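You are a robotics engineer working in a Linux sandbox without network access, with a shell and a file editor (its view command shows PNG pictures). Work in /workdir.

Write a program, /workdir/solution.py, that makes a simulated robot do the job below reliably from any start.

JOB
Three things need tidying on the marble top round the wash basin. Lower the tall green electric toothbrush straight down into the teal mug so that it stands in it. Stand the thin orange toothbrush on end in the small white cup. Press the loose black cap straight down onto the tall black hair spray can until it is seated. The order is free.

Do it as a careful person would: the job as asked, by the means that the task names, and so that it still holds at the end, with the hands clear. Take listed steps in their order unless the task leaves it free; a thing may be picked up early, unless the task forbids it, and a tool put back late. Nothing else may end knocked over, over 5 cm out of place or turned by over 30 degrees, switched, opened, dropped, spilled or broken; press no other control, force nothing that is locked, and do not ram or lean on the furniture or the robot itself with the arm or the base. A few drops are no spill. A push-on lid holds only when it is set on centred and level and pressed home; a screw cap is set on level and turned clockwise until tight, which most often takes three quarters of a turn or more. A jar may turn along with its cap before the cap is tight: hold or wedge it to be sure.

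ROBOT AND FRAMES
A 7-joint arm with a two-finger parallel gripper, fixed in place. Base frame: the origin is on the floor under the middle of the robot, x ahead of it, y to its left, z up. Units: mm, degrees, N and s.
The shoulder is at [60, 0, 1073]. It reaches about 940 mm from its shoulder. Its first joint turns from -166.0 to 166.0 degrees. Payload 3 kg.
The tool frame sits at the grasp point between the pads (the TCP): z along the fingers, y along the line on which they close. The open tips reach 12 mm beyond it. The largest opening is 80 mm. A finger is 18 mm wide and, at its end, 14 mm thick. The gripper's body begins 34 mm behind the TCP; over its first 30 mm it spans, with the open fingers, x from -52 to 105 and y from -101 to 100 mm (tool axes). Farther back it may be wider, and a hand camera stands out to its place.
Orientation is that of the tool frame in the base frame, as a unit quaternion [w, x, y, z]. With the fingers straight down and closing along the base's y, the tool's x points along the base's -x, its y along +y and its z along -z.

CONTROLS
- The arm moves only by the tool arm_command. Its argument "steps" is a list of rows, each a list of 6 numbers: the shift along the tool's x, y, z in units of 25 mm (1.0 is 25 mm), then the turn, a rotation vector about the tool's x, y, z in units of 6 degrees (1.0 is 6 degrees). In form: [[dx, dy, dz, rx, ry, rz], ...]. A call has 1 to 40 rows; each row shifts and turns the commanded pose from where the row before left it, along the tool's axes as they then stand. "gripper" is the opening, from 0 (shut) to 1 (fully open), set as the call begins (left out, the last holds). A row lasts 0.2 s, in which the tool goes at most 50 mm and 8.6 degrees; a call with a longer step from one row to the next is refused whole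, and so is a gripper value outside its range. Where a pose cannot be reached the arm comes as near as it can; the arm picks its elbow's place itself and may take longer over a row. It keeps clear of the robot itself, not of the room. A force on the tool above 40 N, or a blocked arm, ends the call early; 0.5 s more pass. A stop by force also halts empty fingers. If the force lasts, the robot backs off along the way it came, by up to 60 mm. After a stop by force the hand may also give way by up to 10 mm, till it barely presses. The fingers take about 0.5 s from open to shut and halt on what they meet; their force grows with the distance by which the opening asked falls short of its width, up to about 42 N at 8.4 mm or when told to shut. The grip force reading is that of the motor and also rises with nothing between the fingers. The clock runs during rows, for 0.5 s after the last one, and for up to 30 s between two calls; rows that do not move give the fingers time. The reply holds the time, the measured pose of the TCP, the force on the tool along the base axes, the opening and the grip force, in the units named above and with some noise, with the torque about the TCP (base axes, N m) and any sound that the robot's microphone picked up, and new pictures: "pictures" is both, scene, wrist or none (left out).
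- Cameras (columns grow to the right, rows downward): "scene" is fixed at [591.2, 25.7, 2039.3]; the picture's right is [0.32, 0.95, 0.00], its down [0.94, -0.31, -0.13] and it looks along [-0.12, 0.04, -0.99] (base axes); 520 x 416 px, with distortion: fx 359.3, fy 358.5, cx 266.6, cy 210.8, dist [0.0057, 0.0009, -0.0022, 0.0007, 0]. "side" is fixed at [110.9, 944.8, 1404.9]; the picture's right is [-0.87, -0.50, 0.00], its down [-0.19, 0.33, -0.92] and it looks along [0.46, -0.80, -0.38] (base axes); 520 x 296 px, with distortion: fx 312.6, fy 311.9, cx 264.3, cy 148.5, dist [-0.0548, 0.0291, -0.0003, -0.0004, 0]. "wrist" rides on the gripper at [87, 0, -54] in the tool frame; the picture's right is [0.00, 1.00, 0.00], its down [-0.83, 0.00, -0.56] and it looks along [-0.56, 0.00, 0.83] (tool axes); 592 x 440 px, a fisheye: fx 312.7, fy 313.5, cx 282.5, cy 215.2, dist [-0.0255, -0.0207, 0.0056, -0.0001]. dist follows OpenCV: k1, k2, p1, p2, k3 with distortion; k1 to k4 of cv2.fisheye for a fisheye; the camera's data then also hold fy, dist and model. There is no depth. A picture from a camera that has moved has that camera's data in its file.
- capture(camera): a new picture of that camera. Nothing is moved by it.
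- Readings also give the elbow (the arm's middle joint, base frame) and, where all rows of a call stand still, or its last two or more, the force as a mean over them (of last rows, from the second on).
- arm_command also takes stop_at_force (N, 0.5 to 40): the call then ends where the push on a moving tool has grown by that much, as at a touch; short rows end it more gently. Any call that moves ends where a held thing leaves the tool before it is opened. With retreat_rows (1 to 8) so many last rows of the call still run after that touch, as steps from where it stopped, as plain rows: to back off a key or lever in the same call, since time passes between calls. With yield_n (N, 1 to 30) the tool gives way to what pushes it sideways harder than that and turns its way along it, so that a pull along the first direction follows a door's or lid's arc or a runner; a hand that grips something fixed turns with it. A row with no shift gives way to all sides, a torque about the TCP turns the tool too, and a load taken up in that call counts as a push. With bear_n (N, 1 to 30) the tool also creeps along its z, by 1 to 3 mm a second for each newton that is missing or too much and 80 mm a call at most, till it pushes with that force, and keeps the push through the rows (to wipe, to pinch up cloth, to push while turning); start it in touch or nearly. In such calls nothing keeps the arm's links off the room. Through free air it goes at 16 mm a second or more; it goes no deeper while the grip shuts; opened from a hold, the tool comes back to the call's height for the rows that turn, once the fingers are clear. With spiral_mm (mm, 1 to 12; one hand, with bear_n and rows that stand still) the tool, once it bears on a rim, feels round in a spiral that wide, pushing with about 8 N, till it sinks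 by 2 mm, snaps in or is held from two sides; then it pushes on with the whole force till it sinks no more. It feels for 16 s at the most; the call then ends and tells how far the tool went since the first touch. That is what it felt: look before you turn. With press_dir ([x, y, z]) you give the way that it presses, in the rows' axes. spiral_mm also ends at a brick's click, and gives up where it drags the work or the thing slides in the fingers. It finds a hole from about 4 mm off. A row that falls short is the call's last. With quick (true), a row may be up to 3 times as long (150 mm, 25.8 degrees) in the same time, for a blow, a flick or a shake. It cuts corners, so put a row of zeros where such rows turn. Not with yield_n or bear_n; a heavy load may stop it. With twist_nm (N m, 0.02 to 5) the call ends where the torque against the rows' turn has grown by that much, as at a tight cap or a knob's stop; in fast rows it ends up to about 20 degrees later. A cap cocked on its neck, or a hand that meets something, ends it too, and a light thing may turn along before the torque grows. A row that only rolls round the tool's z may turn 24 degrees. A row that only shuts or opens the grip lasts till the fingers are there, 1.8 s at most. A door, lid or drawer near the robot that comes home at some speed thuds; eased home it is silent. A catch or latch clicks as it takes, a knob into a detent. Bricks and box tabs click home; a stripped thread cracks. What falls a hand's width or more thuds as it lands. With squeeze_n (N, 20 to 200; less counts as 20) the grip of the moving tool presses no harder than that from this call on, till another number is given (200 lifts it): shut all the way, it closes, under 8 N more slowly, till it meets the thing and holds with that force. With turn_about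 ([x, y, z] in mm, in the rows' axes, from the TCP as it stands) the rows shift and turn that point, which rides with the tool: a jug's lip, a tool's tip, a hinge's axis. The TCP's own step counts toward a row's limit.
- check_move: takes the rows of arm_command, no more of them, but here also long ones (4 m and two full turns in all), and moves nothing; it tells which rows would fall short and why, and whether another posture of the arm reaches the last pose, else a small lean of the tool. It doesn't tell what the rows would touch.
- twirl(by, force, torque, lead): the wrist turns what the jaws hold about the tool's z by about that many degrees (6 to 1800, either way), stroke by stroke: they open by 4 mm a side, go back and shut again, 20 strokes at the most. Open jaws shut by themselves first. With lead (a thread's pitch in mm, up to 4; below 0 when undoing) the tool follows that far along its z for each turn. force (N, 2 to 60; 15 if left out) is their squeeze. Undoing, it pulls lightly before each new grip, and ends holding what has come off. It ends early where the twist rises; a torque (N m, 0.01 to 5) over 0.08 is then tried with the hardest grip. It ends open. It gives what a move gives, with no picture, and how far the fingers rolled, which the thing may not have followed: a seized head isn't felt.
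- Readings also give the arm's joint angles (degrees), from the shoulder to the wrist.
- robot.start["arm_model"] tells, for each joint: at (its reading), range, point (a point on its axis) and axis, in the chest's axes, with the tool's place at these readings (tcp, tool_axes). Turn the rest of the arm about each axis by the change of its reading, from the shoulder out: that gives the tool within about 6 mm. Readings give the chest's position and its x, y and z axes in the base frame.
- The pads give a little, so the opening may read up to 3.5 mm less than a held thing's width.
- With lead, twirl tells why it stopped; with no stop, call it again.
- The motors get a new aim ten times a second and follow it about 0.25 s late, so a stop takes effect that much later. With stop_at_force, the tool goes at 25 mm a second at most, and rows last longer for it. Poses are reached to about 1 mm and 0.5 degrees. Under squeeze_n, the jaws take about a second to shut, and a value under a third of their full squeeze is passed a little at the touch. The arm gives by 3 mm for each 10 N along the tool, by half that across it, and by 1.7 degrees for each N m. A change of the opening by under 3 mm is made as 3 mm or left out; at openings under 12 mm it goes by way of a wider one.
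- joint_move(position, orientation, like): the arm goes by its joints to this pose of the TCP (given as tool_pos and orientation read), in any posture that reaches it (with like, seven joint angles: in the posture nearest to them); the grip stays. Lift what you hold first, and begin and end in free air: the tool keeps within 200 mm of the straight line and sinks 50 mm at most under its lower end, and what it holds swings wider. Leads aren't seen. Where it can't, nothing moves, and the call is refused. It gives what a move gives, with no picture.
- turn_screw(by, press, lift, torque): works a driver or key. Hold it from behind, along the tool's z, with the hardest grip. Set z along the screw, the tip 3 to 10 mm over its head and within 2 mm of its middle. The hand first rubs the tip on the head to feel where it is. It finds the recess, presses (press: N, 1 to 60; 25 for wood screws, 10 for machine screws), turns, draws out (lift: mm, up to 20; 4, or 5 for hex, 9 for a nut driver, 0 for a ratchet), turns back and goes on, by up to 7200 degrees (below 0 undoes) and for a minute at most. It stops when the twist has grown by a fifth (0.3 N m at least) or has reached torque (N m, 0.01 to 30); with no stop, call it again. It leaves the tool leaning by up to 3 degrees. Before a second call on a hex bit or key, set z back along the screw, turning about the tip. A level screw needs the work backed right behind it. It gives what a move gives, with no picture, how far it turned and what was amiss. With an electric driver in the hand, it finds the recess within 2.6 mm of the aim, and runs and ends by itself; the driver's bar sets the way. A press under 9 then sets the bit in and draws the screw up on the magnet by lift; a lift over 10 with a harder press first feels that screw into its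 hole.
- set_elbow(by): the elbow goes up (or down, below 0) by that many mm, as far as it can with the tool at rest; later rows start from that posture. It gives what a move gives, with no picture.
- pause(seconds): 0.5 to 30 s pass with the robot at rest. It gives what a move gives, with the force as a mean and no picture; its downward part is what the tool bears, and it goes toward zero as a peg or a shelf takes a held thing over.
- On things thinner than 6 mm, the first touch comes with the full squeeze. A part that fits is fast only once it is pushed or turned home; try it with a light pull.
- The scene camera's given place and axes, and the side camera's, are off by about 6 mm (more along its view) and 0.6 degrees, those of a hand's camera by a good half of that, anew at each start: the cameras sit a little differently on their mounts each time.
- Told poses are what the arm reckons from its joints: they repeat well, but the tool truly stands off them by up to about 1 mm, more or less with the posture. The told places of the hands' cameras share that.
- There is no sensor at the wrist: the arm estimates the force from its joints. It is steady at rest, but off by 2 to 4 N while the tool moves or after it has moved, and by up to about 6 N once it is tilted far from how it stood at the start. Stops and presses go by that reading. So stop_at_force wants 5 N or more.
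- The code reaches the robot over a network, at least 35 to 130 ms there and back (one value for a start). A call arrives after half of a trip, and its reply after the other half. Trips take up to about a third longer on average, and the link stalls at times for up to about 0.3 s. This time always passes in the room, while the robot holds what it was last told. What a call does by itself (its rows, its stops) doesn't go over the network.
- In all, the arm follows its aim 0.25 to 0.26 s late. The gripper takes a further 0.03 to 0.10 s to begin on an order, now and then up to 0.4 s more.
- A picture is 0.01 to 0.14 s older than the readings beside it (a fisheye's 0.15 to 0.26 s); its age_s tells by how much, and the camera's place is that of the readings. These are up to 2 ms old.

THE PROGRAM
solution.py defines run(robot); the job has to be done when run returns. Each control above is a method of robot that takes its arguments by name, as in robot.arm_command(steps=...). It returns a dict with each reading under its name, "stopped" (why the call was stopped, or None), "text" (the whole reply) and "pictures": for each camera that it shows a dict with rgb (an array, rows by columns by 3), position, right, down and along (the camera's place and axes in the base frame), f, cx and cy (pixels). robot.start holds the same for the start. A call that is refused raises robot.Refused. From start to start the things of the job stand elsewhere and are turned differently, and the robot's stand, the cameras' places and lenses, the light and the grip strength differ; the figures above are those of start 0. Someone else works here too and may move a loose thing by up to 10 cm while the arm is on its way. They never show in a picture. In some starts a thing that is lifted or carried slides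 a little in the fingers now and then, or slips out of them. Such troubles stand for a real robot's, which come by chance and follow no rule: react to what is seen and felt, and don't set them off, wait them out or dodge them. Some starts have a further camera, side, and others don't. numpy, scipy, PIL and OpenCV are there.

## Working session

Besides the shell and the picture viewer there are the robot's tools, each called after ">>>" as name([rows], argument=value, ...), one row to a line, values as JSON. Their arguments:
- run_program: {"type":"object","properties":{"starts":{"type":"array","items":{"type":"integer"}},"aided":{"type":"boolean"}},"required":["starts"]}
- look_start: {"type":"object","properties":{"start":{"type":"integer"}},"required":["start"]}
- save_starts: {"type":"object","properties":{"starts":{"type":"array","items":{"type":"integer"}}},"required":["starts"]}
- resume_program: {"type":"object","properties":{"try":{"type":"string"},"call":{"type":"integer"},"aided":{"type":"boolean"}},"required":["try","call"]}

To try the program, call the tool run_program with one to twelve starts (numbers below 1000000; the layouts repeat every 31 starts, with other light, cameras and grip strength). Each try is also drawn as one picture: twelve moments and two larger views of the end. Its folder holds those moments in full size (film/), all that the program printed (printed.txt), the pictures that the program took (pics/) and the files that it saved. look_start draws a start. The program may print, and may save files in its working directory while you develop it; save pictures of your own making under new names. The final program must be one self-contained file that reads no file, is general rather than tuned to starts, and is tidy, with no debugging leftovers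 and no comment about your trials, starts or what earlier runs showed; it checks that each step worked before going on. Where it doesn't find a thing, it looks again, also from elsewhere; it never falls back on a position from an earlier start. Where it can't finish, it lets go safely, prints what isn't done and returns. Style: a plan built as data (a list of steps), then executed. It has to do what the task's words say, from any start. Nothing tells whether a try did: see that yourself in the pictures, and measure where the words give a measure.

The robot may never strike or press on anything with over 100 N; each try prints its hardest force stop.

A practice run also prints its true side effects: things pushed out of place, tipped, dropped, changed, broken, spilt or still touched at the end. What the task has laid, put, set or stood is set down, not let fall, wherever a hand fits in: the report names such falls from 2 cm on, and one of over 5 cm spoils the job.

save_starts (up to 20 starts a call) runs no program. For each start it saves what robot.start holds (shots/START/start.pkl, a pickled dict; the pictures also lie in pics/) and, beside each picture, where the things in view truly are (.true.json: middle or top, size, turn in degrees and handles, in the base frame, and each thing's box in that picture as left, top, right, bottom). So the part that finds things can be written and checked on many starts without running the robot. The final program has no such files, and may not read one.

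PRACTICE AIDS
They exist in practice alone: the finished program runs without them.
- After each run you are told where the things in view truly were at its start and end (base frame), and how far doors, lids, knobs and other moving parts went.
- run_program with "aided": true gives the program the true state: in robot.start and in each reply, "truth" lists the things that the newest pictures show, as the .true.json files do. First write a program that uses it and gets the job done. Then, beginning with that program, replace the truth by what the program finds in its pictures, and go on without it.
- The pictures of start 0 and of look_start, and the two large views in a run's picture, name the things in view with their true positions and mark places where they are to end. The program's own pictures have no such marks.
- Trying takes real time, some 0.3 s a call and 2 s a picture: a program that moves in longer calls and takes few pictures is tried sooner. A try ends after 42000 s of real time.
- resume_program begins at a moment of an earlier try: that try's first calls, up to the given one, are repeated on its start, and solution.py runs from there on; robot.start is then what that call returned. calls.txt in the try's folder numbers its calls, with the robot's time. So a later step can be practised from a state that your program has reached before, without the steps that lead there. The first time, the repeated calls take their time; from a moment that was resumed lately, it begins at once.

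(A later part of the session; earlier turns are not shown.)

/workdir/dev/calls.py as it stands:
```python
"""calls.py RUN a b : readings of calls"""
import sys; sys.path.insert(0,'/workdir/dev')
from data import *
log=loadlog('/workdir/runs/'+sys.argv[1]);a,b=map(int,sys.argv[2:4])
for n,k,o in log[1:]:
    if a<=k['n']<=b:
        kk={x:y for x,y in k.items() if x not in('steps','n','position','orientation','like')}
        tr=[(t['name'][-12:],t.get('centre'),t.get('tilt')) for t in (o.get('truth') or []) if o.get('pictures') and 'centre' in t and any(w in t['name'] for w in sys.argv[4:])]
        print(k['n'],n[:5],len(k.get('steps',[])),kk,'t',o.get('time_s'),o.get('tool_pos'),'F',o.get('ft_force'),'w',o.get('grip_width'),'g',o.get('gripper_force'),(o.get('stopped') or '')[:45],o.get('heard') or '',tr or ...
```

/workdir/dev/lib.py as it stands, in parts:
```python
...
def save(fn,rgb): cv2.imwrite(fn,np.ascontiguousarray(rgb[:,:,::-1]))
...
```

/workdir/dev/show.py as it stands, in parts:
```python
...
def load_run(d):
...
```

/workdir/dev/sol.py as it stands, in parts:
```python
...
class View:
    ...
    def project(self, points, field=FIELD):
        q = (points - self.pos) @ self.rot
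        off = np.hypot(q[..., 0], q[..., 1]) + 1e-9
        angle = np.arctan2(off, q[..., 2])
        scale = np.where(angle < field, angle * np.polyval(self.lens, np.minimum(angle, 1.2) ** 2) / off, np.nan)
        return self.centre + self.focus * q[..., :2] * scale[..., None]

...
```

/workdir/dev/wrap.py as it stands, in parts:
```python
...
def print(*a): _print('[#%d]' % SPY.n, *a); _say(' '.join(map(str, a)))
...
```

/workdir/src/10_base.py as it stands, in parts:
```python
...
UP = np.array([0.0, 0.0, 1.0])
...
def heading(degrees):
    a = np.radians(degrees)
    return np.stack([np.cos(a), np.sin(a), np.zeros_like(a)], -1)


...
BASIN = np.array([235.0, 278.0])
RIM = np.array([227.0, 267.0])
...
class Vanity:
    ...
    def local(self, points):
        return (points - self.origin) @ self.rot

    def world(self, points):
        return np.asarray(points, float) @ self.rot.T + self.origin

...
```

>>> run_program(starts=[74,75,76,77,78,73], aided=true)

```text
start 74: the program ran to its end; ended at 165 s after 90 calls; force stops 0; side effects: none; picture: runs/029_start74/film.png
truly, at the start (base frame, mm): electric toothbrush middle [600.0, 525.0, 989.0], turned 177.0 degrees; tooth mug top [680.0, 581.0, 884.0], turned 180.0 degrees; toothbrush middle [640.0, 444.0, 889.0], turned -4.0 degrees; rinsing cup top [580.0, 586.0, 884.0], turned -180.0 degrees; hair spray can middle [655.0, -129.0, 979.0], turned 145.0 degrees
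truly, at the end (base frame, mm): electric toothbrush middle [600.0, 525.0, 989.0], turned 177.0 degrees; toothbrush middle [640.0, 444.0, 889.0], turned -4.0 degrees; rinsing cup top [580.0, 586.0, 884.0], turned -180.0 degrees; hair spray can middle [654.0, -130.0, 979.0], turned 140.0 degrees; hair spray can cap middle [654.0, -130.0, 1070.0], turned 173.0 degrees; shower gel flip cap middle [624.0, -244.0, 1068.0], turned to -0.0 degrees (shut 0.0, open 130.0); soap dispenser pump middle [739.0, -1.0, 1057.0], slid to -0.0 (shut 0.0, open 14.0); shampoo flip cap middle [728.0, -216.0, 1038.0], turned to -0.0 degrees (shut 0.0, open 130.0); shower gel bottle middle [624.0, -244.0, 970.0], turned -168.0 degrees; mini rose water bottle cap middle [765.0, -82.0, 957.0], turned -110.0 degrees; shampoo bottle middle [728.0, -216.0, 955.0], turned -160.0 degrees; soap dispenser middle [748.0, -6.0, 956.0], turned -120.0 degrees; basin tap lever middle [666.0, 145.0, 957.0], turned to -0.0 degrees (shut 0.0, open 28.0); mini rose water bottle middle [765.0, -82.0, 920.0], turned -110.0 degrees; shower wall-side door middle [560.0, -436.0, 1017.0], turned to 31.0 degrees (shut 0.0, open 36.0)
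truly, parts that move: shower gel flip cap turns from 0 (shut) to 130 (open) degrees: -0 at the start, -0 to -0 on the way, -0 at the end; soap dispenser pump slides from 0 (shut) to 14 (open) mm: -0 at the start, -0 to -0 on the way, -0 at the end; shampoo flip cap turns from 0 (shut) to 130 (open) degrees: -0 at the start, -0 to -0 on the way, -0 at the end; basin tap lever turns from 0 (shut) to 28 (open) degrees: -0 at the start, -0 to -0 on the way, -0 at the end; shower wall-side door turns from 0 (shut) to 36 (open) degrees: 31 at the start, 31 to 31 on the way, 31 at the end
[#29] HOLD ERROR 5.0
[#90] NOT done: stand the electric toothbrush in the mug
[#90] NOT done: stand the orange toothbrush in the cup
[#90] done: press the cap onto the spray can
cpu 26 s

start 75: the program ran to its end; ended at 163 s after 87 calls; force stops 0; side effects: none; picture: runs/029_start75/film.png
truly, at the start (base frame, mm): electric toothbrush middle [468.0, 460.0, 989.0], turned -74.0 degrees; tooth mug top [662.0, 505.0, 884.0], turned 180.0 degrees; toothbrush middle [674.0, 395.0, 889.0], turned 152.0 degrees; rinsing cup top [562.0, 510.0, 884.0], turned -180.0 degrees; hair spray can middle [646.0, -177.0, 979.0], turned 17.0 degrees
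truly, at the end (base frame, mm): electric toothbrush middle [468.0, 460.0, 989.0], turned -74.0 degrees; tooth mug top [662.0, 505.0, 884.0], turned 180.0 degrees; toothbrush middle [674.0, 395.0, 889.0], turned 152.0 degrees; rinsing cup top [562.0, 510.0, 884.0], turned -180.0 degrees; hair spray can middle [645.0, -178.0, 979.0], turned 18.0 degrees; hair spray can cap middle [645.0, -178.0, 1070.0], turned -178.0 degrees; shower gel flip cap middle [606.0, -320.0, 1068.0], turned to -0.0 degrees (shut 0.0, open 130.0); soap dispenser pump middle [721.0, -77.0, 1057.0], slid to -0.0 (shut 0.0, open 14.0); shampoo flip cap middle [710.0, -292.0, 1038.0], turned to -0.0 degrees (shut 0.0, open 130.0); shower gel bottle middle [606.0, -320.0, 970.0], turned -168.0 degrees; mini rose water bottle cap middle [747.0, -158.0, 957.0], turned -110.0 degrees; soap dispenser middle [730.0, -82.0, 956.0], turned -120.0 degrees; shampoo bottle middle [710.0, -292.0, 955.0], turned -160.0 degrees; mini rose water bottle middle [747.0, -158.0, 920.0], turned -110.0 degrees; basin tap lever middle [666.0, 95.0, 957.0], turned to -0.0 degrees (shut 0.0, open 28.0); shower wall-side door middle [560.0, -486.0, 1017.0], turned to 31.0 degrees (shut 0.0, open 36.0)
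truly, parts that move: shower gel flip cap turns from 0 (shut) to 130 (open) degrees: -0 at the start, -0 to -0 on the way, -0 at the end; soap dispenser pump slides from 0 (shut) to 14 (open) mm: -0 at the start, -0 to -0 on the way, -0 at the end; shampoo flip cap turns from 0 (shut) to 130 (open) degrees: -0 at the start, -0 to -0 on the way, -0 at the end; basin tap lever turns from 0 (shut) to 28 (open) degrees: -0 at the start, -0 to -0 on the way, -0 at the end; shower wall-side door turns from 0 (shut) to 36 (open) degrees: 31 at the start, 31 to 31 on the way, 31 at the end; electric toothbrush button slides from 0 (shut) to 2 (open) mm: -0 at the start, -0 to -0 on the way, -0 at the end
[#28] HOLD ERROR 7.5
[#87] NOT done: stand the electric toothbrush in the mug
[#87] NOT done: stand the orange toothbrush in the cup
[#87] done: press the cap onto the spray can
cpu 26 s

start 76: the program ran to its end; ended at 218 s after 117 calls; force stops 0; side effects: none; picture: runs/029_start76/film.png
truly, at the start (base frame, mm): electric toothbrush middle [444.0, 550.0, 989.0], turned -92.0 degrees; tooth mug top [680.0, 582.0, 884.0], turned 180.0 degrees; toothbrush middle [640.0, 478.0, 889.0], turned -166.0 degrees; rinsing cup top [580.0, 587.0, 884.0], turned 180.0 degrees; hair spray can middle [646.0, -160.0, 979.0], turned 83.0 degrees; shower gel flip cap middle [624.0, -243.0, 1068.0], turned to -0.0 degrees (shut 0.0, open 130.0); soap dispenser pump middle [739.0, 0.0, 1057.0], slid to -0.0 (shut 0.0, open 14.0); shampoo flip cap middle [728.0, -215.0, 1038.0], turned to -0.0 degrees (shut 0.0, open 130.0); shower gel bottle middle [624.0, -243.0, 970.0], turned -168.0 degrees; hair spray can cap middle [580.0, -143.0, 900.0], turned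 180.0 degrees; mini rose water bottle cap middle [765.0, -81.0, 957.0], turned -110.0 degrees; soap dispenser middle [748.0, -5.0, 956.0], turned -120.0 degrees; shampoo bottle middle [728.0, -215.0, 955.0], turned -160.0 degrees; basin tap lever middle [666.0, 145.0, 957.0], turned to -0.0 degrees (shut 0.0, open 28.0); mini rose water bottle middle [765.0, -81.0, 920.0], turned -110.0 degrees
truly, at the end (base frame, mm): electric toothbrush middle [444.0, 550.0, 989.0], turned -92.0 degrees; toothbrush middle [640.0, 478.0, 889.0], turned -166.0 degrees; rinsing cup top [580.0, 587.0, 884.0], turned 180.0 degrees; hair spray can middle [646.0, -160.0, 979.0], turned 86.0 degrees; hair spray can cap middle [646.0, -160.0, 1070.0], turned -173.0 degrees; shower gel flip cap middle [624.0, -243.0, 1068.0], turned to -0.0 degrees (shut 0.0, open 130.0); soap dispenser pump middle [739.0, 0.0, 1057.0], slid to -0.0 (shut 0.0, open 14.0); shampoo flip cap middle [728.0, -215.0, 1038.0], turned to -0.0 degrees (shut 0.0, open 130.0); shower gel bottle middle [624.0, -243.0, 970.0], turned -168.0 degrees; mini rose water bottle cap middle [765.0, -81.0, 957.0], turned -110.0 degrees; shampoo bottle middle [728.0, -215.0, 955.0], turned -160.0 degrees; soap dispenser middle [748.0, -5.0, 956.0], turned -120.0 degrees; mini rose water bottle middle [765.0, -81.0, 920.0], turned -110.0 degrees; basin tap lever middle [666.0, 145.0, 957.0], turned to -0.0 degrees (shut 0.0, open 28.0); shower wall-side door middle [560.0, -436.0, 1017.0], turned to 31.0 degrees (shut 0.0, open 36.0)
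truly, parts that move: shower gel flip cap turns from 0 (shut) to 130 (open) degrees: -0 at the start, -0 to -0 on the way, -0 at the end; soap dispenser pump slides from 0 (shut) to 14 (open) mm: -0 at the start, -0 to -0 on the way, -0 at the end; shampoo flip cap turns from 0 (shut) to 130 (open) degrees: -0 at the start, -0 to -0 on the way, -0 at the end; basin tap lever turns from 0 (shut) to 28 (open) degrees: -0 at the start, -0 to -0 on the way, -0 at the end; shower wall-side door turns from 0 (shut) to 36 (open) degrees: 31 at the start, 31 to 31 on the way, 31 at the end; electric toothbrush button slides from 0 (shut) to 2 (open) mm: -0 at the start, -0 to -0 on the way, -0 at the end
[#28] HOLD ERROR 5.0
[#55] press the cap onto the spray can: something is in the hand's way
[#117] NOT done: stand the electric toothbrush in the mug
[#117] NOT done: stand the orange toothbrush in the cup
[#117] done: press the cap onto the spray can
cpu 28 s

start 77: the program ran to its end; ended at 161 s after 70 calls; force stops 0; side effects: none; picture: runs/029_start77/film.png
truly, at the start (base frame, mm): electric toothbrush middle [461.0, 343.0, 989.0], turned -39.0 degrees; tooth mug top [680.0, 495.0, 884.0], turned 180.0 degrees; toothbrush middle [679.0, 370.0, 889.0], turned 12.0 degrees; rinsing cup top [580.0, 500.0, 884.0], turned -180.0 degrees; hair spray can middle [750.0, -235.0, 979.0], turned -135.0 degrees
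truly, at the end (base frame, mm): electric toothbrush middle [461.0, 343.0, 989.0], turned -39.0 degrees; toothbrush middle [679.0, 370.0, 889.0], turned 12.0 degrees; rinsing cup top [580.0, 500.0, 884.0], turned -180.0 degrees; hair spray can middle [750.0, -235.0, 979.0], turned -135.0 degrees; shower gel flip cap middle [624.0, -330.0, 1068.0], turned to -0.0 degrees (shut 0.0, open 130.0); shampoo flip cap middle [728.0, -302.0, 1038.0], turned to -0.0 degrees (shut 0.0, open 130.0); soap dispenser pump middle [739.0, -87.0, 1057.0], slid to -0.0 (shut 0.0, open 14.0); shower gel bottle middle [624.0, -330.0, 970.0], turned -168.0 degrees; hair spray can cap middle [580.0, -230.0, 900.0], turned -179.0 degrees; mini rose water bottle cap middle [765.0, -168.0, 957.0], turned -110.0 degrees; shampoo bottle middle [728.0, -302.0, 955.0], turned -160.0 degrees; soap dispenser middle [748.0, -92.0, 956.0], turned -120.0 degrees; mini rose water bottle middle [765.0, -168.0, 920.0], turned -110.0 degrees; basin tap lever middle [666.0, 45.0, 957.0], turned to -0.0 degrees (shut 0.0, open 28.0); shower wall-side door middle [560.0, -536.0, 1017.0], turned to 31.0 degrees (shut 0.0, open 36.0)
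truly, parts that move: shower gel flip cap turns from 0 (shut) to 130 (open) degrees: -0 at the start, -0 to -0 on the way, -0 at the end; shampoo flip cap turns from 0 (shut) to 130 (open) degrees: -0 at the start, -0 to -0 on the way, -0 at the end; soap dispenser pump slides from 0 (shut) to 14 (open) mm: -0 at the start, -0 to -0 on the way, -0 at the end; basin tap lever turns from 0 (shut) to 28 (open) degrees: -0 at the start, -0 to -0 on the way, -0 at the end; shower wall-side door turns from 0 (shut) to 36 (open) degrees: 31 at the start, 31 to 31 on the way, 31 at the end; electric toothbrush button slides from 0 (shut) to 2 (open) mm: -0 at the start, -0 to -0 on the way, -0 at the end
[#25] press the cap onto the spray can: the black cap lies otherwise than it seemed
[#29] press the cap onto the spray can: the black cap lies otherwise than it seemed
[#38] HOLD ERROR 5.0
[#43] press the cap onto the spray can: the black cap cannot be set in its place the way it is held
[#61] press the cap onto the spray can: the black cap lies otherwise than it seemed
[#65] press the cap onto the spray can: the black cap lies otherwise than it seemed
[#69] press the cap onto the spray can: the black cap lies otherwise than it seemed
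[#70] NOT done: stand the electric toothbrush in the mug
[#70] NOT done: stand the orange toothbrush in the cup
[#70] NOT done: press the cap onto the spray can
cpu 48 s

start 78: the program ran to its end; ended at 143 s after 78 calls; force stops 0; side effects: none; picture: runs/029_start78/film.png
truly, at the start (base frame, mm): electric toothbrush middle [817.0, 136.0, 989.0], turned 116.0 degrees; tooth mug top [898.0, -42.0, 884.0], turned 135.0 degrees; toothbrush middle [812.0, -76.0, 889.0], turned 115.0 degrees; hair spray can middle [431.0, -608.0, 979.0], turned 180.0 degrees; soap dispenser pump middle [528.0, -496.0, 1057.0], slid to -0.0 (shut 0.0, open 14.0); shower gel flip cap middle [275.0, -586.0, 1068.0], turned to -0.0 degrees (shut 0.0, open 130.0); hair spray can cap middle [315.0, -484.0, 900.0], turned 135.0 degrees; basin tap lever middle [609.0, -333.0, 957.0], turned to -0.0 degrees (shut 0.0, open 28.0); shower gel bottle middle [275.0, -586.0, 970.0], turned 147.0 degrees; shampoo flip cap middle [368.0, -640.0, 1038.0], turned to -0.0 degrees (shut 0.0, open 130.0); soap dispenser middle [531.0, -506.0, 956.0], turned -165.0 degrees
truly, at the end (base frame, mm): electric toothbrush middle [817.0, 136.0, 989.0], turned 116.0 degrees; tooth mug top [898.0, -42.0, 884.0], turned 135.0 degrees; toothbrush middle [812.0, -76.0, 889.0], turned 115.0 degrees; hair spray can middle [431.0, -608.0, 979.0], turned -175.0 degrees; shower gel flip cap middle [275.0, -586.0, 1068.0], turned to -0.0 degrees (shut 0.0, open 130.0); soap dispenser pump middle [528.0, -496.0, 1057.0], slid to -0.0 (shut 0.0, open 14.0); hair spray can cap middle [431.0, -608.0, 1070.0], turned 172.0 degrees; shampoo flip cap middle [368.0, -640.0, 1038.0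], turned to -0.0 degrees (shut 0.0, open 130.0); shower gel bottle middle [275.0, -586.0, 970.0], turned 147.0 degrees; mini rose water bottle cap middle [489.0, -571.0, 957.0], turned -155.0 degrees; soap dispenser middle [531.0, -506.0, 956.0], turned -165.0 degrees; shampoo bottle middle [368.0, -640.0, 955.0], turned 155.0 degrees; mini rose water bottle middle [489.0, -571.0, 920.0], turned -155.0 degrees; basin tap lever middle [609.0, -333.0, 957.0], turned to -0.0 degrees (shut 0.0, open 28.0); shower wall-side door middle [123.0, -669.0, 1017.0], turned to 31.0 degrees (shut 0.0, open 36.0)
truly, parts that move: soap dispenser pump slides from 0 (shut) to 14 (open) mm: -0 at the start, -0 to -0 on the way, -0 at the end; shower gel flip cap turns from 0 (shut) to 130 (open) degrees: -0 at the start, -0 to -0 on the way, -0 at the end; basin tap lever turns from 0 (shut) to 28 (open) degrees: -0 at the start, -0 to -0 on the way, -0 at the end; shampoo flip cap turns from 0 (shut) to 130 (open) degrees: -0 at the start, -0 to -0 on the way, -0 at the end; shower wall-side door turns from 0 (shut) to 36 (open) degrees: 31 at the start, 31 to 31 on the way, 31 at the end
[#28] HOLD ERROR -4.0
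[#78] NOT done: stand the electric toothbrush in the mug
[#78] NOT done: stand the orange toothbrush in the cup
[#78] done: press the cap onto the spray can
cpu 24 s

start 73: the program ran to its end; ended at 138 s after 76 calls; force stops 0; side effects: none; picture: runs/029_start73/film.png
truly, at the start (base frame, mm): electric toothbrush middle [448.0, 639.0, 989.0], turned 105.0 degrees; tooth mug top [680.0, 636.0, 884.0], turned 180.0 degrees; toothbrush middle [658.0, 497.0, 889.0], turned 163.0 degrees; rinsing cup top [580.0, 641.0, 884.0], turned -180.0 degrees; hair spray can middle [750.0, -94.0, 979.0], turned -135.0 degrees; soap dispenser pump middle [739.0, 54.0, 1057.0], slid to -0.0 (shut 0.0, open 14.0); basin tap lever middle [666.0, 195.0, 957.0], turned to -0.0 degrees (shut 0.0, open 28.0); shower gel flip cap middle [624.0, -189.0, 1068.0], turned to -0.0 degrees (shut 0.0, open 130.0); soap dispenser middle [748.0, 49.0, 956.0], turned -120.0 degrees; hair spray can cap middle [580.0, -89.0, 900.0], turned 180.0 degrees
truly, at the end (base frame, mm): electric toothbrush middle [448.0, 639.0, 989.0], turned 105.0 degrees; toothbrush middle [658.0, 497.0, 889.0], turned 163.0 degrees; rinsing cup top [580.0, 641.0, 884.0], turned -180.0 degrees; hair spray can middle [749.0, -94.0, 979.0], turned -133.0 degrees; shower gel flip cap middle [624.0, -189.0, 1068.0], turned to -0.0 degrees (shut 0.0, open 130.0); hair spray can cap middle [749.0, -94.0, 1070.0], turned -113.0 degrees; soap dispenser pump middle [739.0, 54.0, 1057.0], slid to -0.0 (shut 0.0, open 14.0); shampoo flip cap middle [728.0, -161.0, 1038.0], turned to -0.0 degrees (shut 0.0, open 130.0); shower gel bottle middle [624.0, -189.0, 970.0], turned -168.0 degrees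; mini rose water bottle cap middle [765.0, -27.0, 957.0], turned -110.0 degrees; shampoo bottle middle [728.0, -161.0, 955.0], turned -160.0 degrees; soap dispenser middle [748.0, 49.0, 956.0], turned -120.0 degrees; basin tap lever middle [666.0, 195.0, 957.0], turned to -0.0 degrees (shut 0.0, open 28.0); mini rose water bottle middle [765.0, -27.0, 920.0], turned -110.0 degrees; shower wall-side door middle [560.0, -386.0, 1017.0], turned to 31.0 degrees (shut 0.0, open 36.0)
truly, parts that move: soap dispenser pump slides from 0 (shut) to 14 (open) mm: -0 at the start, -0 to -0 on the way, -0 at the end; basin tap lever turns from 0 (shut) to 28 (open) degrees: -0 at the start, -0 to -0 on the way, -0 at the end; shower gel flip cap turns from 0 (shut) to 130 (open) degrees: -0 at the start, -0 to -0 on the way, -0 at the end; shampoo flip cap turns from 0 (shut) to 130 (open) degrees: -0 at the start, -0 to -0 on the way, -0 at the end; shower wall-side door turns from 0 (shut) to 36 (open) degrees: 31 at the start, 31 to 31 on the way, 31 at the end; electric toothbrush button slides from 0 (shut) to 2 (open) mm: -0 at the start, -0 to -0 on the way, -0 at the end
[#29] HOLD ERROR -5.0
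[#76] NOT done: stand the electric toothbrush in the mug
[#76] NOT done: stand the orange toothbrush in the cup
[#76] done: press the cap onto the spray can
cpu 26 s
```

```bash
cd /workdir; grep -v "search all score.*\(dispenser\|gel\|shampoo\|water\|mug\|cup\|toothbrush\)" runs/029_start77/trace.txt | cut -c1-200
```

```text
#18  search all score 0.49 can c=[ 750.7 -234.6  979. ] tilt=0 b=0 ERR=[0.7 0.4 0. ] truetilt=0
#18  search all score 0.85 cap c=[ 579.6 -229.6  900. ] tilt=0 b=0
#18  search all score 0.49 can c=[ 750.7 -234.6  979. ] tilt=0 b=0 ERR=[0.7 0.4 0. ] truetilt=0
#18  search all score 0.85 cap c=[ 579.6 -229.6  900. ] tilt=0 b=0
#18 transfer black cap cost 4.5 w78
#24  search near score 0.80 cap c=[ 576.4 -230.2  904. ] tilt=90 b=-161 ERR=[-3.6 -0.2  4. ] truetilt=0
#24 follow True cap c=[ 576.6 -230.1  904. ] tilt=90 b=-161 ERR=[-3.4 -0.1  4. ] truetilt=0 [0.9 1. ]
press the cap onto the spray can: the black cap lies otherwise than it seemed
#25 transfer black cap None
#25 restage None
#25 drag [-49.24734575 -16.69427855   0.        ]
#28  search near score 0.87 cap c=[ 579.7 -230.6  900. ] tilt=0 b=0 ERR=[-0.3 -0.6  0. ] truetilt=0
#28 follow True cap c=[ 579.7 -230.8  900. ] tilt=0 b=0 ERR=[-0.3 -0.8  0. ] truetilt=0 [0.87 1.  ]
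press the cap onto the spray can: the black cap lies otherwise than it seemed
#29 transfer black cap cost 4.5 w78
#32  search near score 0.81 cap c=[ 579.9 -231.5  900. ] tilt=0 b=0 ERR=[-0.1 -1.5  0. ] truetilt=0
#32 follow True cap c=[ 579.8 -231.   900. ] tilt=0 b=0 ERR=[-0.2 -1.   0. ] truetilt=0 [0.78 1.  ]
#34 follow True cap c=[ 579.8 -231.   900. ] tilt=0 b=0 ERR=[-0.2 -1.   0. ] truetilt=0 [0.6 1. ]
#36 follow True cap c=[ 579.8 -231.   900. ] tilt=0 b=0 ERR=[-0.2 -1.   0. ] truetilt=0 [0.55 1.  ]
HOLD ERROR 5.0
#40 held s=24.7 slant=28.0 w=41.1 lost=0.00/10333 cap c=[ 577.1 -226.5  970.3] tilt=0 b=167 ERR=[-1.9  3.5  0.3] truetilt=0
#41 arm_command stop=stopped in row 32: the force on the tool changed by as much as was asked; the commanded pose now lies on the r heard=None F=[-0.8, 0.4, -0.4] at [580.2, -231.0, 904.5] w=41.1
press the cap onto the spray can: the black cap cannot be set in its place the way it is held
#55  search all score 0.78 cap c=[ 579.4 -230.1  900. ] tilt=0 b=0 ERR=[-0.6 -0.1  0. ] truetilt=0
#55 transfer black cap cost 4.5 w78
#60  search near score 0.80 cap c=[ 576.  -230.7  904. ] tilt=90 b=19 ERR=[-4.  -0.7  4. ] truetilt=0
#60 follow True cap c=[ 576.4 -230.6  904. ] tilt=90 b=-162 ERR=[-3.6 -0.6  4. ] truetilt=0 [0.89 1.  ]
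press the cap onto the spray can: the black cap lies otherwise than it seemed
#61 transfer black cap None
#61 restage None
#61 drag [-49.39406792 -16.25503165   0.        ]
#64  search near score 0.86 cap c=[ 579.  -230.7  900. ] tilt=0 b=0 ERR=[-1.  -0.7  0. ] truetilt=0
#64 follow True cap c=[ 579.1 -230.7  900. ] tilt=0 b=0 ERR=[-0.9 -0.7  0. ] truetilt=0 [0.86 1.  ]
press the cap onto the spray can: the black cap lies otherwise than it seemed
#65 transfer black cap cost 4.4 w78
#68  search near score 0.80 cap c=[ 575.9 -230.3  904. ] tilt=90 b=-162 ERR=[-4.1 -0.3  4. ] truetilt=0
#68 follow True cap c=[ 575.9 -230.3  904. ] tilt=90 b=-161 ERR=[-4.1 -0.3  4. ] truetilt=0 [0.9 1. ]
press the cap onto the spray can: the black cap lies otherwise than it seemed
NOT done: stand the electric toothbrush in the mug
NOT done: stand the orange toothbrush in the cup
NOT done: press the cap onto the spray can
```

```bash
cd /workdir && export OMP_NUM_THREADS=1 OPENBLAS_NUM_THREADS=1; python dev/calls.py 029_start76 34 62 cap can | cut -c1-250; cat dev/show.py | head -40
```

```text
34 arm_c 4 {'stop_at_force': 8} t 79.4 [649.1, -166.5, 1125.2] F [-2.2, 0.7, 0.6] w 41.5 g 20.5   
35 arm_c 2 {'pictures': 'wrist'} t 80.5 [649.1, -166.4, 1125.3] F [-2.3, 0.7, 0.5] w 41.5 g 20.1   [('ir spray can', [646.0, -160.0, 979.0], 0), ('pray can cap', [648.0, -164.0, 1120.0], 0), ('gel flip cap', [624.0, -243.0, 1068.0], None), ('poo flip
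36 arm_c 5 {'stop_at_force': 8} t 82.2 [648.2, -164.8, 1108.6] F [-3.1, 0.1, 1.1] w 44.9 g 20.9   
37 arm_c 2 {'pictures': 'wrist'} t 83.3 [648.2, -164.8, 1108.7] F [-3.1, 0.2, 1.4] w 45.6 g 20.8   [('ir spray can', [646.0, -160.0, 979.0], 0), ('pray can cap', [648.0, -163.0, 1104.0], 0), ('gel flip cap', [624.0, -243.0, 1068.0], None), ('poo flip
38 arm_c 6 {'stop_at_force': 8} t 85.3 [648.5, -165.7, 1086.9] F [-1.0, 0.4, 1.2] w 45.6 g 21.0   
39 arm_c 2 {'stop_at_force': 8} t 86.3 [648.5, -165.6, 1086.9] F [-1.1, 0.4, 1.2] w 45.6 g 20.5   
40 arm_c 2 {'stop_at_force': 8} t 87.3 [648.5, -165.7, 1086.9] F [-1.1, 0.4, 1.3] w 45.6 g 20.8   
41 arm_c 18 {'stop_at_force': 6} t 90.9 [648.8, -165.5, 1074.5] F [-2.0, 1.0, 1.5] w 45.6 g 21.0 stopped in row 15: the force on the tool chan  
42 arm_c 4 {} t 92.3 [648.8, -165.5, 1074.5] F [-2.5, 0.4, 5.6] w 45.6 g 20.3   
43 arm_c 4 {} t 93.7 [648.8, -165.5, 1074.5] F [-3.1, 0.1, 9.9] w 45.6 g 21.2   
44 arm_c 4 {} t 95.2 [648.9, -165.5, 1074.5] F [-1.1, 0.9, 14.1] w 45.6 g 21.0   
45 arm_c 4 {} t 96.6 [648.9, -165.5, 1074.4] F [-2.7, 0.7, 18.5] w 45.6 g 20.7   
46 arm_c 4 {} t 98.1 [648.9, -165.4, 1074.3] F [-0.7, -1.2, 22.4] w 45.6 g 20.6   
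47 arm_c 4 {} t 99.5 [648.5, -164.6, 1071.3] F [-5.1, -0.3, 22.2] w 44.5 g 21.4   
48 arm_c 4 {} t 101.0 [648.7, -164.6, 1071.2] F [-5.6, -0.4, 26.2] w 44.5 g 20.9   
49 arm_c 4 {} t 102.4 [648.5, -164.6, 1068.5] F [-5.7, 0.8, 24.0] w 44.2 g 21.9   
50 arm_c 2 {} t 103.5 [647.7, -165.0, 1068.8] F [-3.1, 0.8, 2.9] w 44.2 g 20.8   
51 arm_c 5 {'gripper': 0.7} t 105.3 [647.6, -165.1, 1068.8] F [-2.9, 1.2, 1.9] w 56.4 g 0.0   
52 arm_c 2 {} t 106.3 [647.8, -164.9, 1074.6] F [-2.1, 0.9, 0.9] w 56.4 g 0.0   
53 arm_c 5 {'gripper': 0.0, 'squeeze_n': 20} t 108.2 [647.7, -164.9, 1074.4] F [-2.1, 0.7, 0.8] w 44.2 g 20.4   
54 arm_c 4 {'stop_at_force': 8} t 109.3 [647.8, -164.8, 1076.1] F [-2.9, -0.9, 1.2] w 44.2 g 20.9 stopped in row 2: the force on the tool chang  
55 arm_c 6 {} t 111.2 [649.0, -167.3, 1124.4] F [-1.8, -1.7, 2.2] w 44.2 g 20.9   
56 arm_c 2 {'pictures': 'wrist'} t 112.2 [648.9, -167.4, 1124.2] F [-1.7, -1.4, 2.4] w 44.2 g 20.4   [('ir spray can', [646.0, -160.0, 979.0], 0), ('pray can cap', [648.0, -165.0, 1120.0], 1), ('gel flip cap', [624.0, -243.0, 1068.0], None), ('poo fl
57 arm_c 2 {} t 113.3 [648.9, -167.4, 1124.3] F [-1.8, -1.6, 2.4] w 44.2 g 21.0   
58 joint 0 {} t 115.2 [572.8, -70.9, 1159.2] F [-1.4, -0.8, 2.4] w 44.2 g 20.8   
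59 joint 0 {} t 116.3 [554.0, -68.5, 1106.0] F [-2.0, -1.3, 1.0] w 44.2 g 21.3   
60 joint 0 {} t 118.0 [580.7, -145.2, 974.8] F [-3.6, 0.7, 1.7] w 44.2 g 20.8   
61 arm_c 2 {'stop_at_force': 6} t 119.0 [580.4, -143.7, 974.7] F [-3.2, 0.1, 1.7] w 44.2 g 21.4   
62 arm_c 34 {'stop_at_force': 6} t 126.0 [580.4, -144.0, 904.7] F [-0.3, -1.7, 1.8] w 44.2 g 20.7 stopped in row 32: the force on the tool chan  
import sys,pickle; sys.path.insert(0,'/workdir/dev')
from data import *
BYNAME={m.name:m for m in NEEDED+BYSTANDERS}
def load_run(d):
    log=loadlog('/workdir/runs/'+d);S={s[0]:s for s in pickle.load(open(f'/workdir/runs/{d}/state.pkl','rb'))}
    eye=Eye();last=S[max(S)];eye.mount_error,eye.white=last[3],last[4]
    V={v.n:v for v in views_of(log,eye)}
    for n,v in V.items():
        v.things={};v.hold=None
        if n in S:
            v.things={BYNAME[k]:Thing(BYNAME[k],*x) for k,x in S[n][1].items()}
            if S[n][2]: v.hold=Thing(BYNAME[S[n][2][0]],*S[n][2][1:]);v.load=v.hold.carried_by(v.tool)
    return log,V,Vanity(*last[5])
if __name__=='__main__':
    args=[a for a in sys.argv[1:] if a!='-r'];ims=[]
    for run,spec in zip(args[::2],args[1::2]+[None]):
        log,V,van=load_run(run)
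        if not spec: print(list(V));sys.exit()
        ns=[n for a in spec.split(',') for n in V if int(a.split('-')[0])<=n<=int(a.split('-')[-1])];print(run,ns)
        for n in ns[:12]:
            v=V[n];im=draw(v,[] if '-r' in sys.argv else [t for m,t in v.things.items() if m in NEEDED])
            if v.load and '-r' not in sys.argv: draw(v,[v.load],im=im,col=(255,0,255))
            cv2.putText(im,run.split('start')[1]+':'+str(n),(5,25),0,.8,(255,60,60),2);ims.append(im)
    im=grid(ims,min(len(ims),2 if len(ims)==4 else 3 if len(ims)<10 else 4));k=min(1,1500/im.shape[1]);save('/workdir/tmp/a.png',cv2.resize(im,None,fx=k,fy=k,interpolation=cv2.INTER_AREA))
```

```bash
cd /workdir && export OMP_NUM_THREADS=1 OPENBLAS_NUM_THREADS=1; python dev/show.py 029_start77 24,28,32,34
```

```text
029_start77 [24, 28, 32, 34]
```

View /workdir/tmp/a.png

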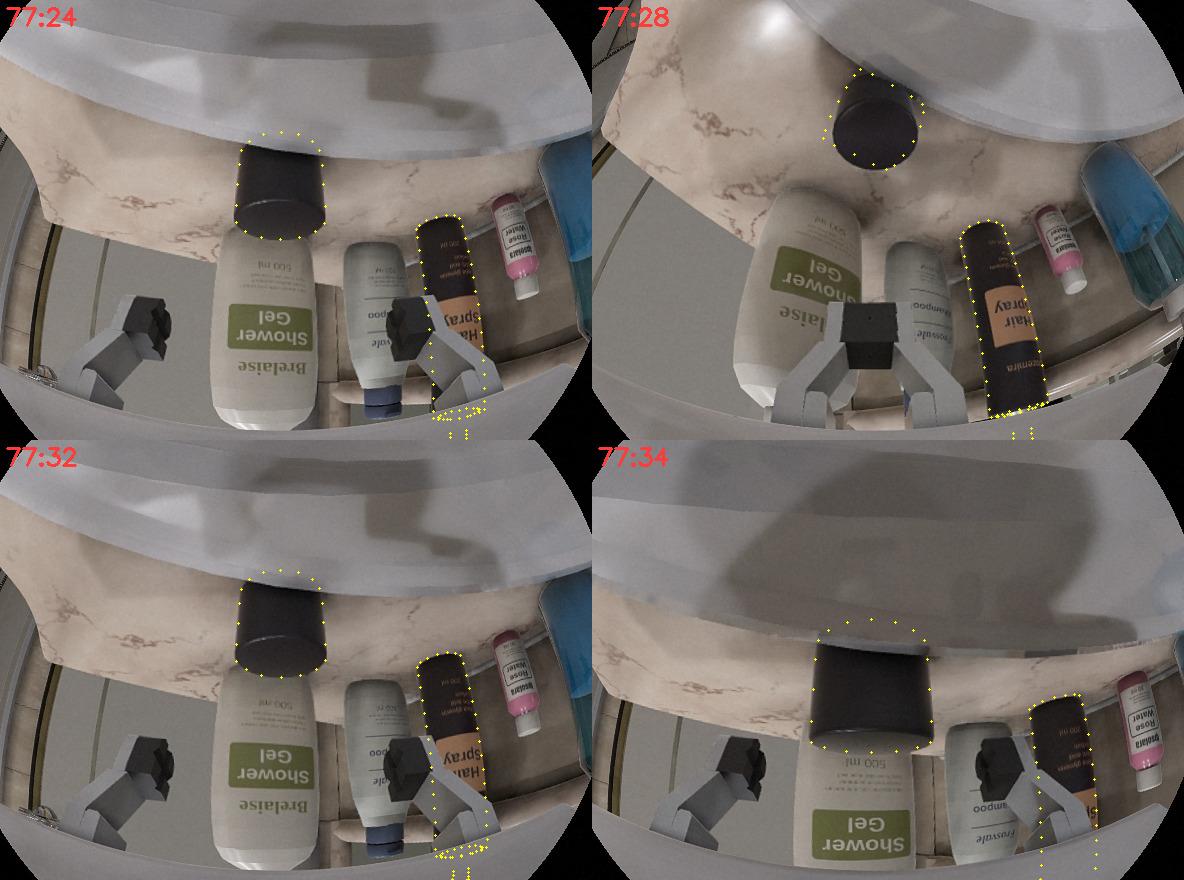

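```bash
cd /workdir && cat src/20_camera.py; sed -n 122,140p src/70_skills.py; grep -n "Sight(\|cover(" src/*.py dev/wrap.py
```

```text
# ---------------------------------------------------------------- the hand and its camera

def box(x, y, z):
    return np.array(list(itertools.product(x, y, z)), float)


def finger_pieces(opening):
    """The fingers as convex pieces in the tool frame."""
    w = opening / 2
    tip = box((-9, 9), (w, w + 14), (-9, 12))
    shank = np.vstack([box((-9, 9), (w, w + 14), [-9]), box((-10, 10), (w + 8, w + 27), [-34])])
    return [piece * [1, side, 1] for piece in (tip, shank) for side in (1, -1)]


PALM = [box((-19, 21), (y, y + 20), (-34, -60)) for y in range(-100, 100, 20)]
PADS = np.array([[3.0, 43.6, 0.4], [3.0, -43.6, 0.4]])


def ramp(value, low, high):
    return np.clip((value - low) / (high - low), 0, 1)


def hue(red, blue, reach):
    return lambda light, r, b: ramp(np.hypot(r - red, b - blue) / reach, 1.0, 0.2)


# How much a pixel looks like a colour, from its log brightness and its log red and blue against green,
# all taken relative to the white of the basin.
CUES = {
    "green": hue(-0.33, -0.14, 0.36), "teal": hue(-0.72, -0.03, 0.68), "orange": hue(0.47, -0.62, 0.6),
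    "pale": hue(0.0, 0.0, 0.15), "blue": hue(-0.7, 0.3, 0.7), "olive": hue(-0.03, -0.45, 0.3),
    "navy": hue(-0.15, 0.3, 0.3), "pink": hue(0.45, 0.15, 0.4),
    "black": lambda light, r, b: ramp(light, -0.35, -2.05) * ramp(r, -0.3, -0.15) * 2,
    "light": lambda light, r, b: light,
    "hollow": lambda light, r, b: ramp(light, 0.2, -1.2) * 2.5,
    "bright": lambda light, r, b: ramp(light, -1.2, 0.0) * hue(0.0, -0.03, 0.4)(light, r, b),
    "cool": lambda light, r, b: np.clip(b - r, -0.4, 0.4) * 6,
}


class Eye:
    """What is known of the hand camera: the error of its mount, and how white looks in it."""

    def __init__(self):
        self.mount_error, self.white = np.zeros(6), np.full(3, 5.0)


class View:
    """A picture of the hand camera. Pixels that show the hand read as NaN."""
    FIELD = 1.03

    def __init__(self, eye, picture, tool, opening):
        self.eye, self.tool, self.load = eye, tool, None
        axes = np.array([picture["right"], picture["down"], picture["along"]], float).T
        self.told = Pose(np.array(picture["position"], float), Rotation.from_matrix(axes).as_matrix())
        self.focus, self.centre = np.array([picture["f"], picture["fy"]]), np.array([picture["cx"], picture["cy"]])
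        self.lens = np.array([1.0, *picture["dist"][:4]])[::-1]
        self.colour = np.log(cv2.GaussianBlur(np.asarray(picture["rgb"], np.float32), (0, 0), 0.7) + 6)
        self.remount()
        hand = np.zeros(self.colour.shape[:2], np.uint8)
        for piece in finger_pieces(opening) + PALM:
            self.paint(hand, tool.pos + piece @ tool.rot.T, 1)
        self.hidden = cv2.dilate(hand, np.ones((11, 11))) > 0

    def remount(self):
        error = self.eye.mount_error
        self.pos = self.told.pos + self.told.rot @ error[:3]
        self.rot, self.cues = self.told.rot @ turn(error[3:]), {}

    def project(self, points, field=FIELD):
        q = (points - self.pos) @ self.rot
        off = np.hypot(q[..., 0], q[..., 1]) + 1e-9
        angle = np.arctan2(off, q[..., 2])
        scale = np.where(angle < field, angle * np.polyval(self.lens, np.minimum(angle, 1.2) ** 2) / off, np.nan)
        return self.centre + self.focus * q[..., :2] * scale[..., None]

    def rays(self, pixels):
        q = (pixels - self.centre) / self.focus
        bent = np.linalg.norm(q, axis=-1, keepdims=True)
        angle = bent
        for _ in range(8):
            angle = bent / np.polyval(self.lens, np.minimum(angle, 1.2) ** 2)
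        return np.concatenate([unit(q) * np.sin(angle), np.cos(angle)], -1) @ self.rot.T

    def on_counter(self, pixels):
        rays = self.rays(pixels)
        return self.pos + rays * (COUNTER - self.pos[2]) / rays[..., 2:]

    def pixel_size(self, points):
        return np.linalg.norm(points - self.pos, axis=-1) / self.focus[0]

    def paint(self, image, points, value):
        pixels = self.project(points, field=1.5)
        pixels = pixels[np.isfinite(pixels[:, 0])]
        if len(pixels) > 2:
            cv2.fillConvexPoly(image, cv2.convexHull(pixels.round().astype(np.int32)), value)

    def cue(self, name):
        if name not in self.cues:
            c = (self.colour - self.eye.white).astype(np.float32)
            image = CUES[name](c.mean(2), c[..., 0] - c[..., 1], c[..., 2] - c[..., 1])
            self.cues[name] = np.where(self.hidden, np.nan, image)
        return self.cues[name]

    def read(self, image, points, order=1):
        """An image's values where points show in it."""
        pixels = np.nan_to_num(self.project(points), nan=-9.0)
        return map_coordinates(image, [pixels[..., 1], pixels[..., 0]], order=order, cval=np.nan)
        """Finds the vanity, calibrates the camera on its marble and finds the things on it."""
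        vanity, overview = self.find_the_vanity()
        self.tracker = Tracker(vanity)
        self.planner = Planner(self.arm.chain, vanity, {UNKNOWN: Thing(UNKNOWN, vanity.origin, UP)})
        views = [overview] + self.look_from(RIGHT_LOOKOUTS[::-1] + LEFT_LOOKOUTS[::-1])
        self.arm.eye.white = basin_white(views, vanity)
        calibrate(self.arm.eye, views, vanity)
        self.tracker.vanity = self.planner.vanity = refine_vanity(views, vanity)[0]
        for model in 2 * (NEEDED + BYSTANDERS):
            self.tracker.find(model, views)
        self.look_for(NEEDED, OTHER_LOOKOUTS, views)
        self.planner.things = self.tracker.things

    @contextmanager
    def close_in(self):
        """Work near the things: after any trouble the hand goes back to where it began."""
        way_out = self.arm.aim
        try:
            yield
src/30_vision.py:36:def cover(view, things, grow=2.0):
src/30_vision.py:54:        self.model, self.views = model, [(view, cover(view, others)) for view in views]
src/35_tracker.py:25:        return Sight(views, model, [thing for thing in self.things.values() if thing.model is not model])
src/35_tracker.py:190:        coloured = ((cover(view, [thing], grow=-1) < 1e3) & (view.cue(self.cue) > 0.6)).astype(np.uint8)
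src/70_skills.py:253:        sight, best = Sight([self.view], target.model, []), (hover, 0.0)
```

```bash
cd /workdir && cat > tmp/r1.py <<'E'
import sys; sys.path.insert(0,'/workdir/dev')
from show import *
log,V,van=load_run('029_start77');ims=[]
for n in (32,34):
    v=V[n];k=3;im=cv2.resize(v.rgb,None,fx=k,fy=k,interpolation=cv2.INTER_CUBIC);im=np.clip(im*1.4,0,255).astype(np.uint8)
    for ax,z,col in((BASIN,13,(255,0,0)),(BASIN,4,(0,255,0)),(RIM,13,(0,0,255))):
        p=heading(np.arange(0,360,1.))*[*ax,0]+z*UP
        for q in v.project(van.world(p)):
            if np.isfinite(q[0]): cv2.circle(im,tuple(((q+.5)*k-.5).round().astype(int).tolist()),2,col,-1)
    ims.append(im[330:730,400:1400]);print(van.local(v.pos))
save('/workdir/tmp/a.png',np.vstack(ims))
E
python tmp/r1.py; grep -n "BASIN" src/25_room.py
```

```text
[   2.52 -162.77  114.39]
[  15.79 -184.29   65.39]
5:    return np.column_stack([(BASIN + grow) * heading(np.degrees(t))[:, :2], np.full(len(t), height)])
```

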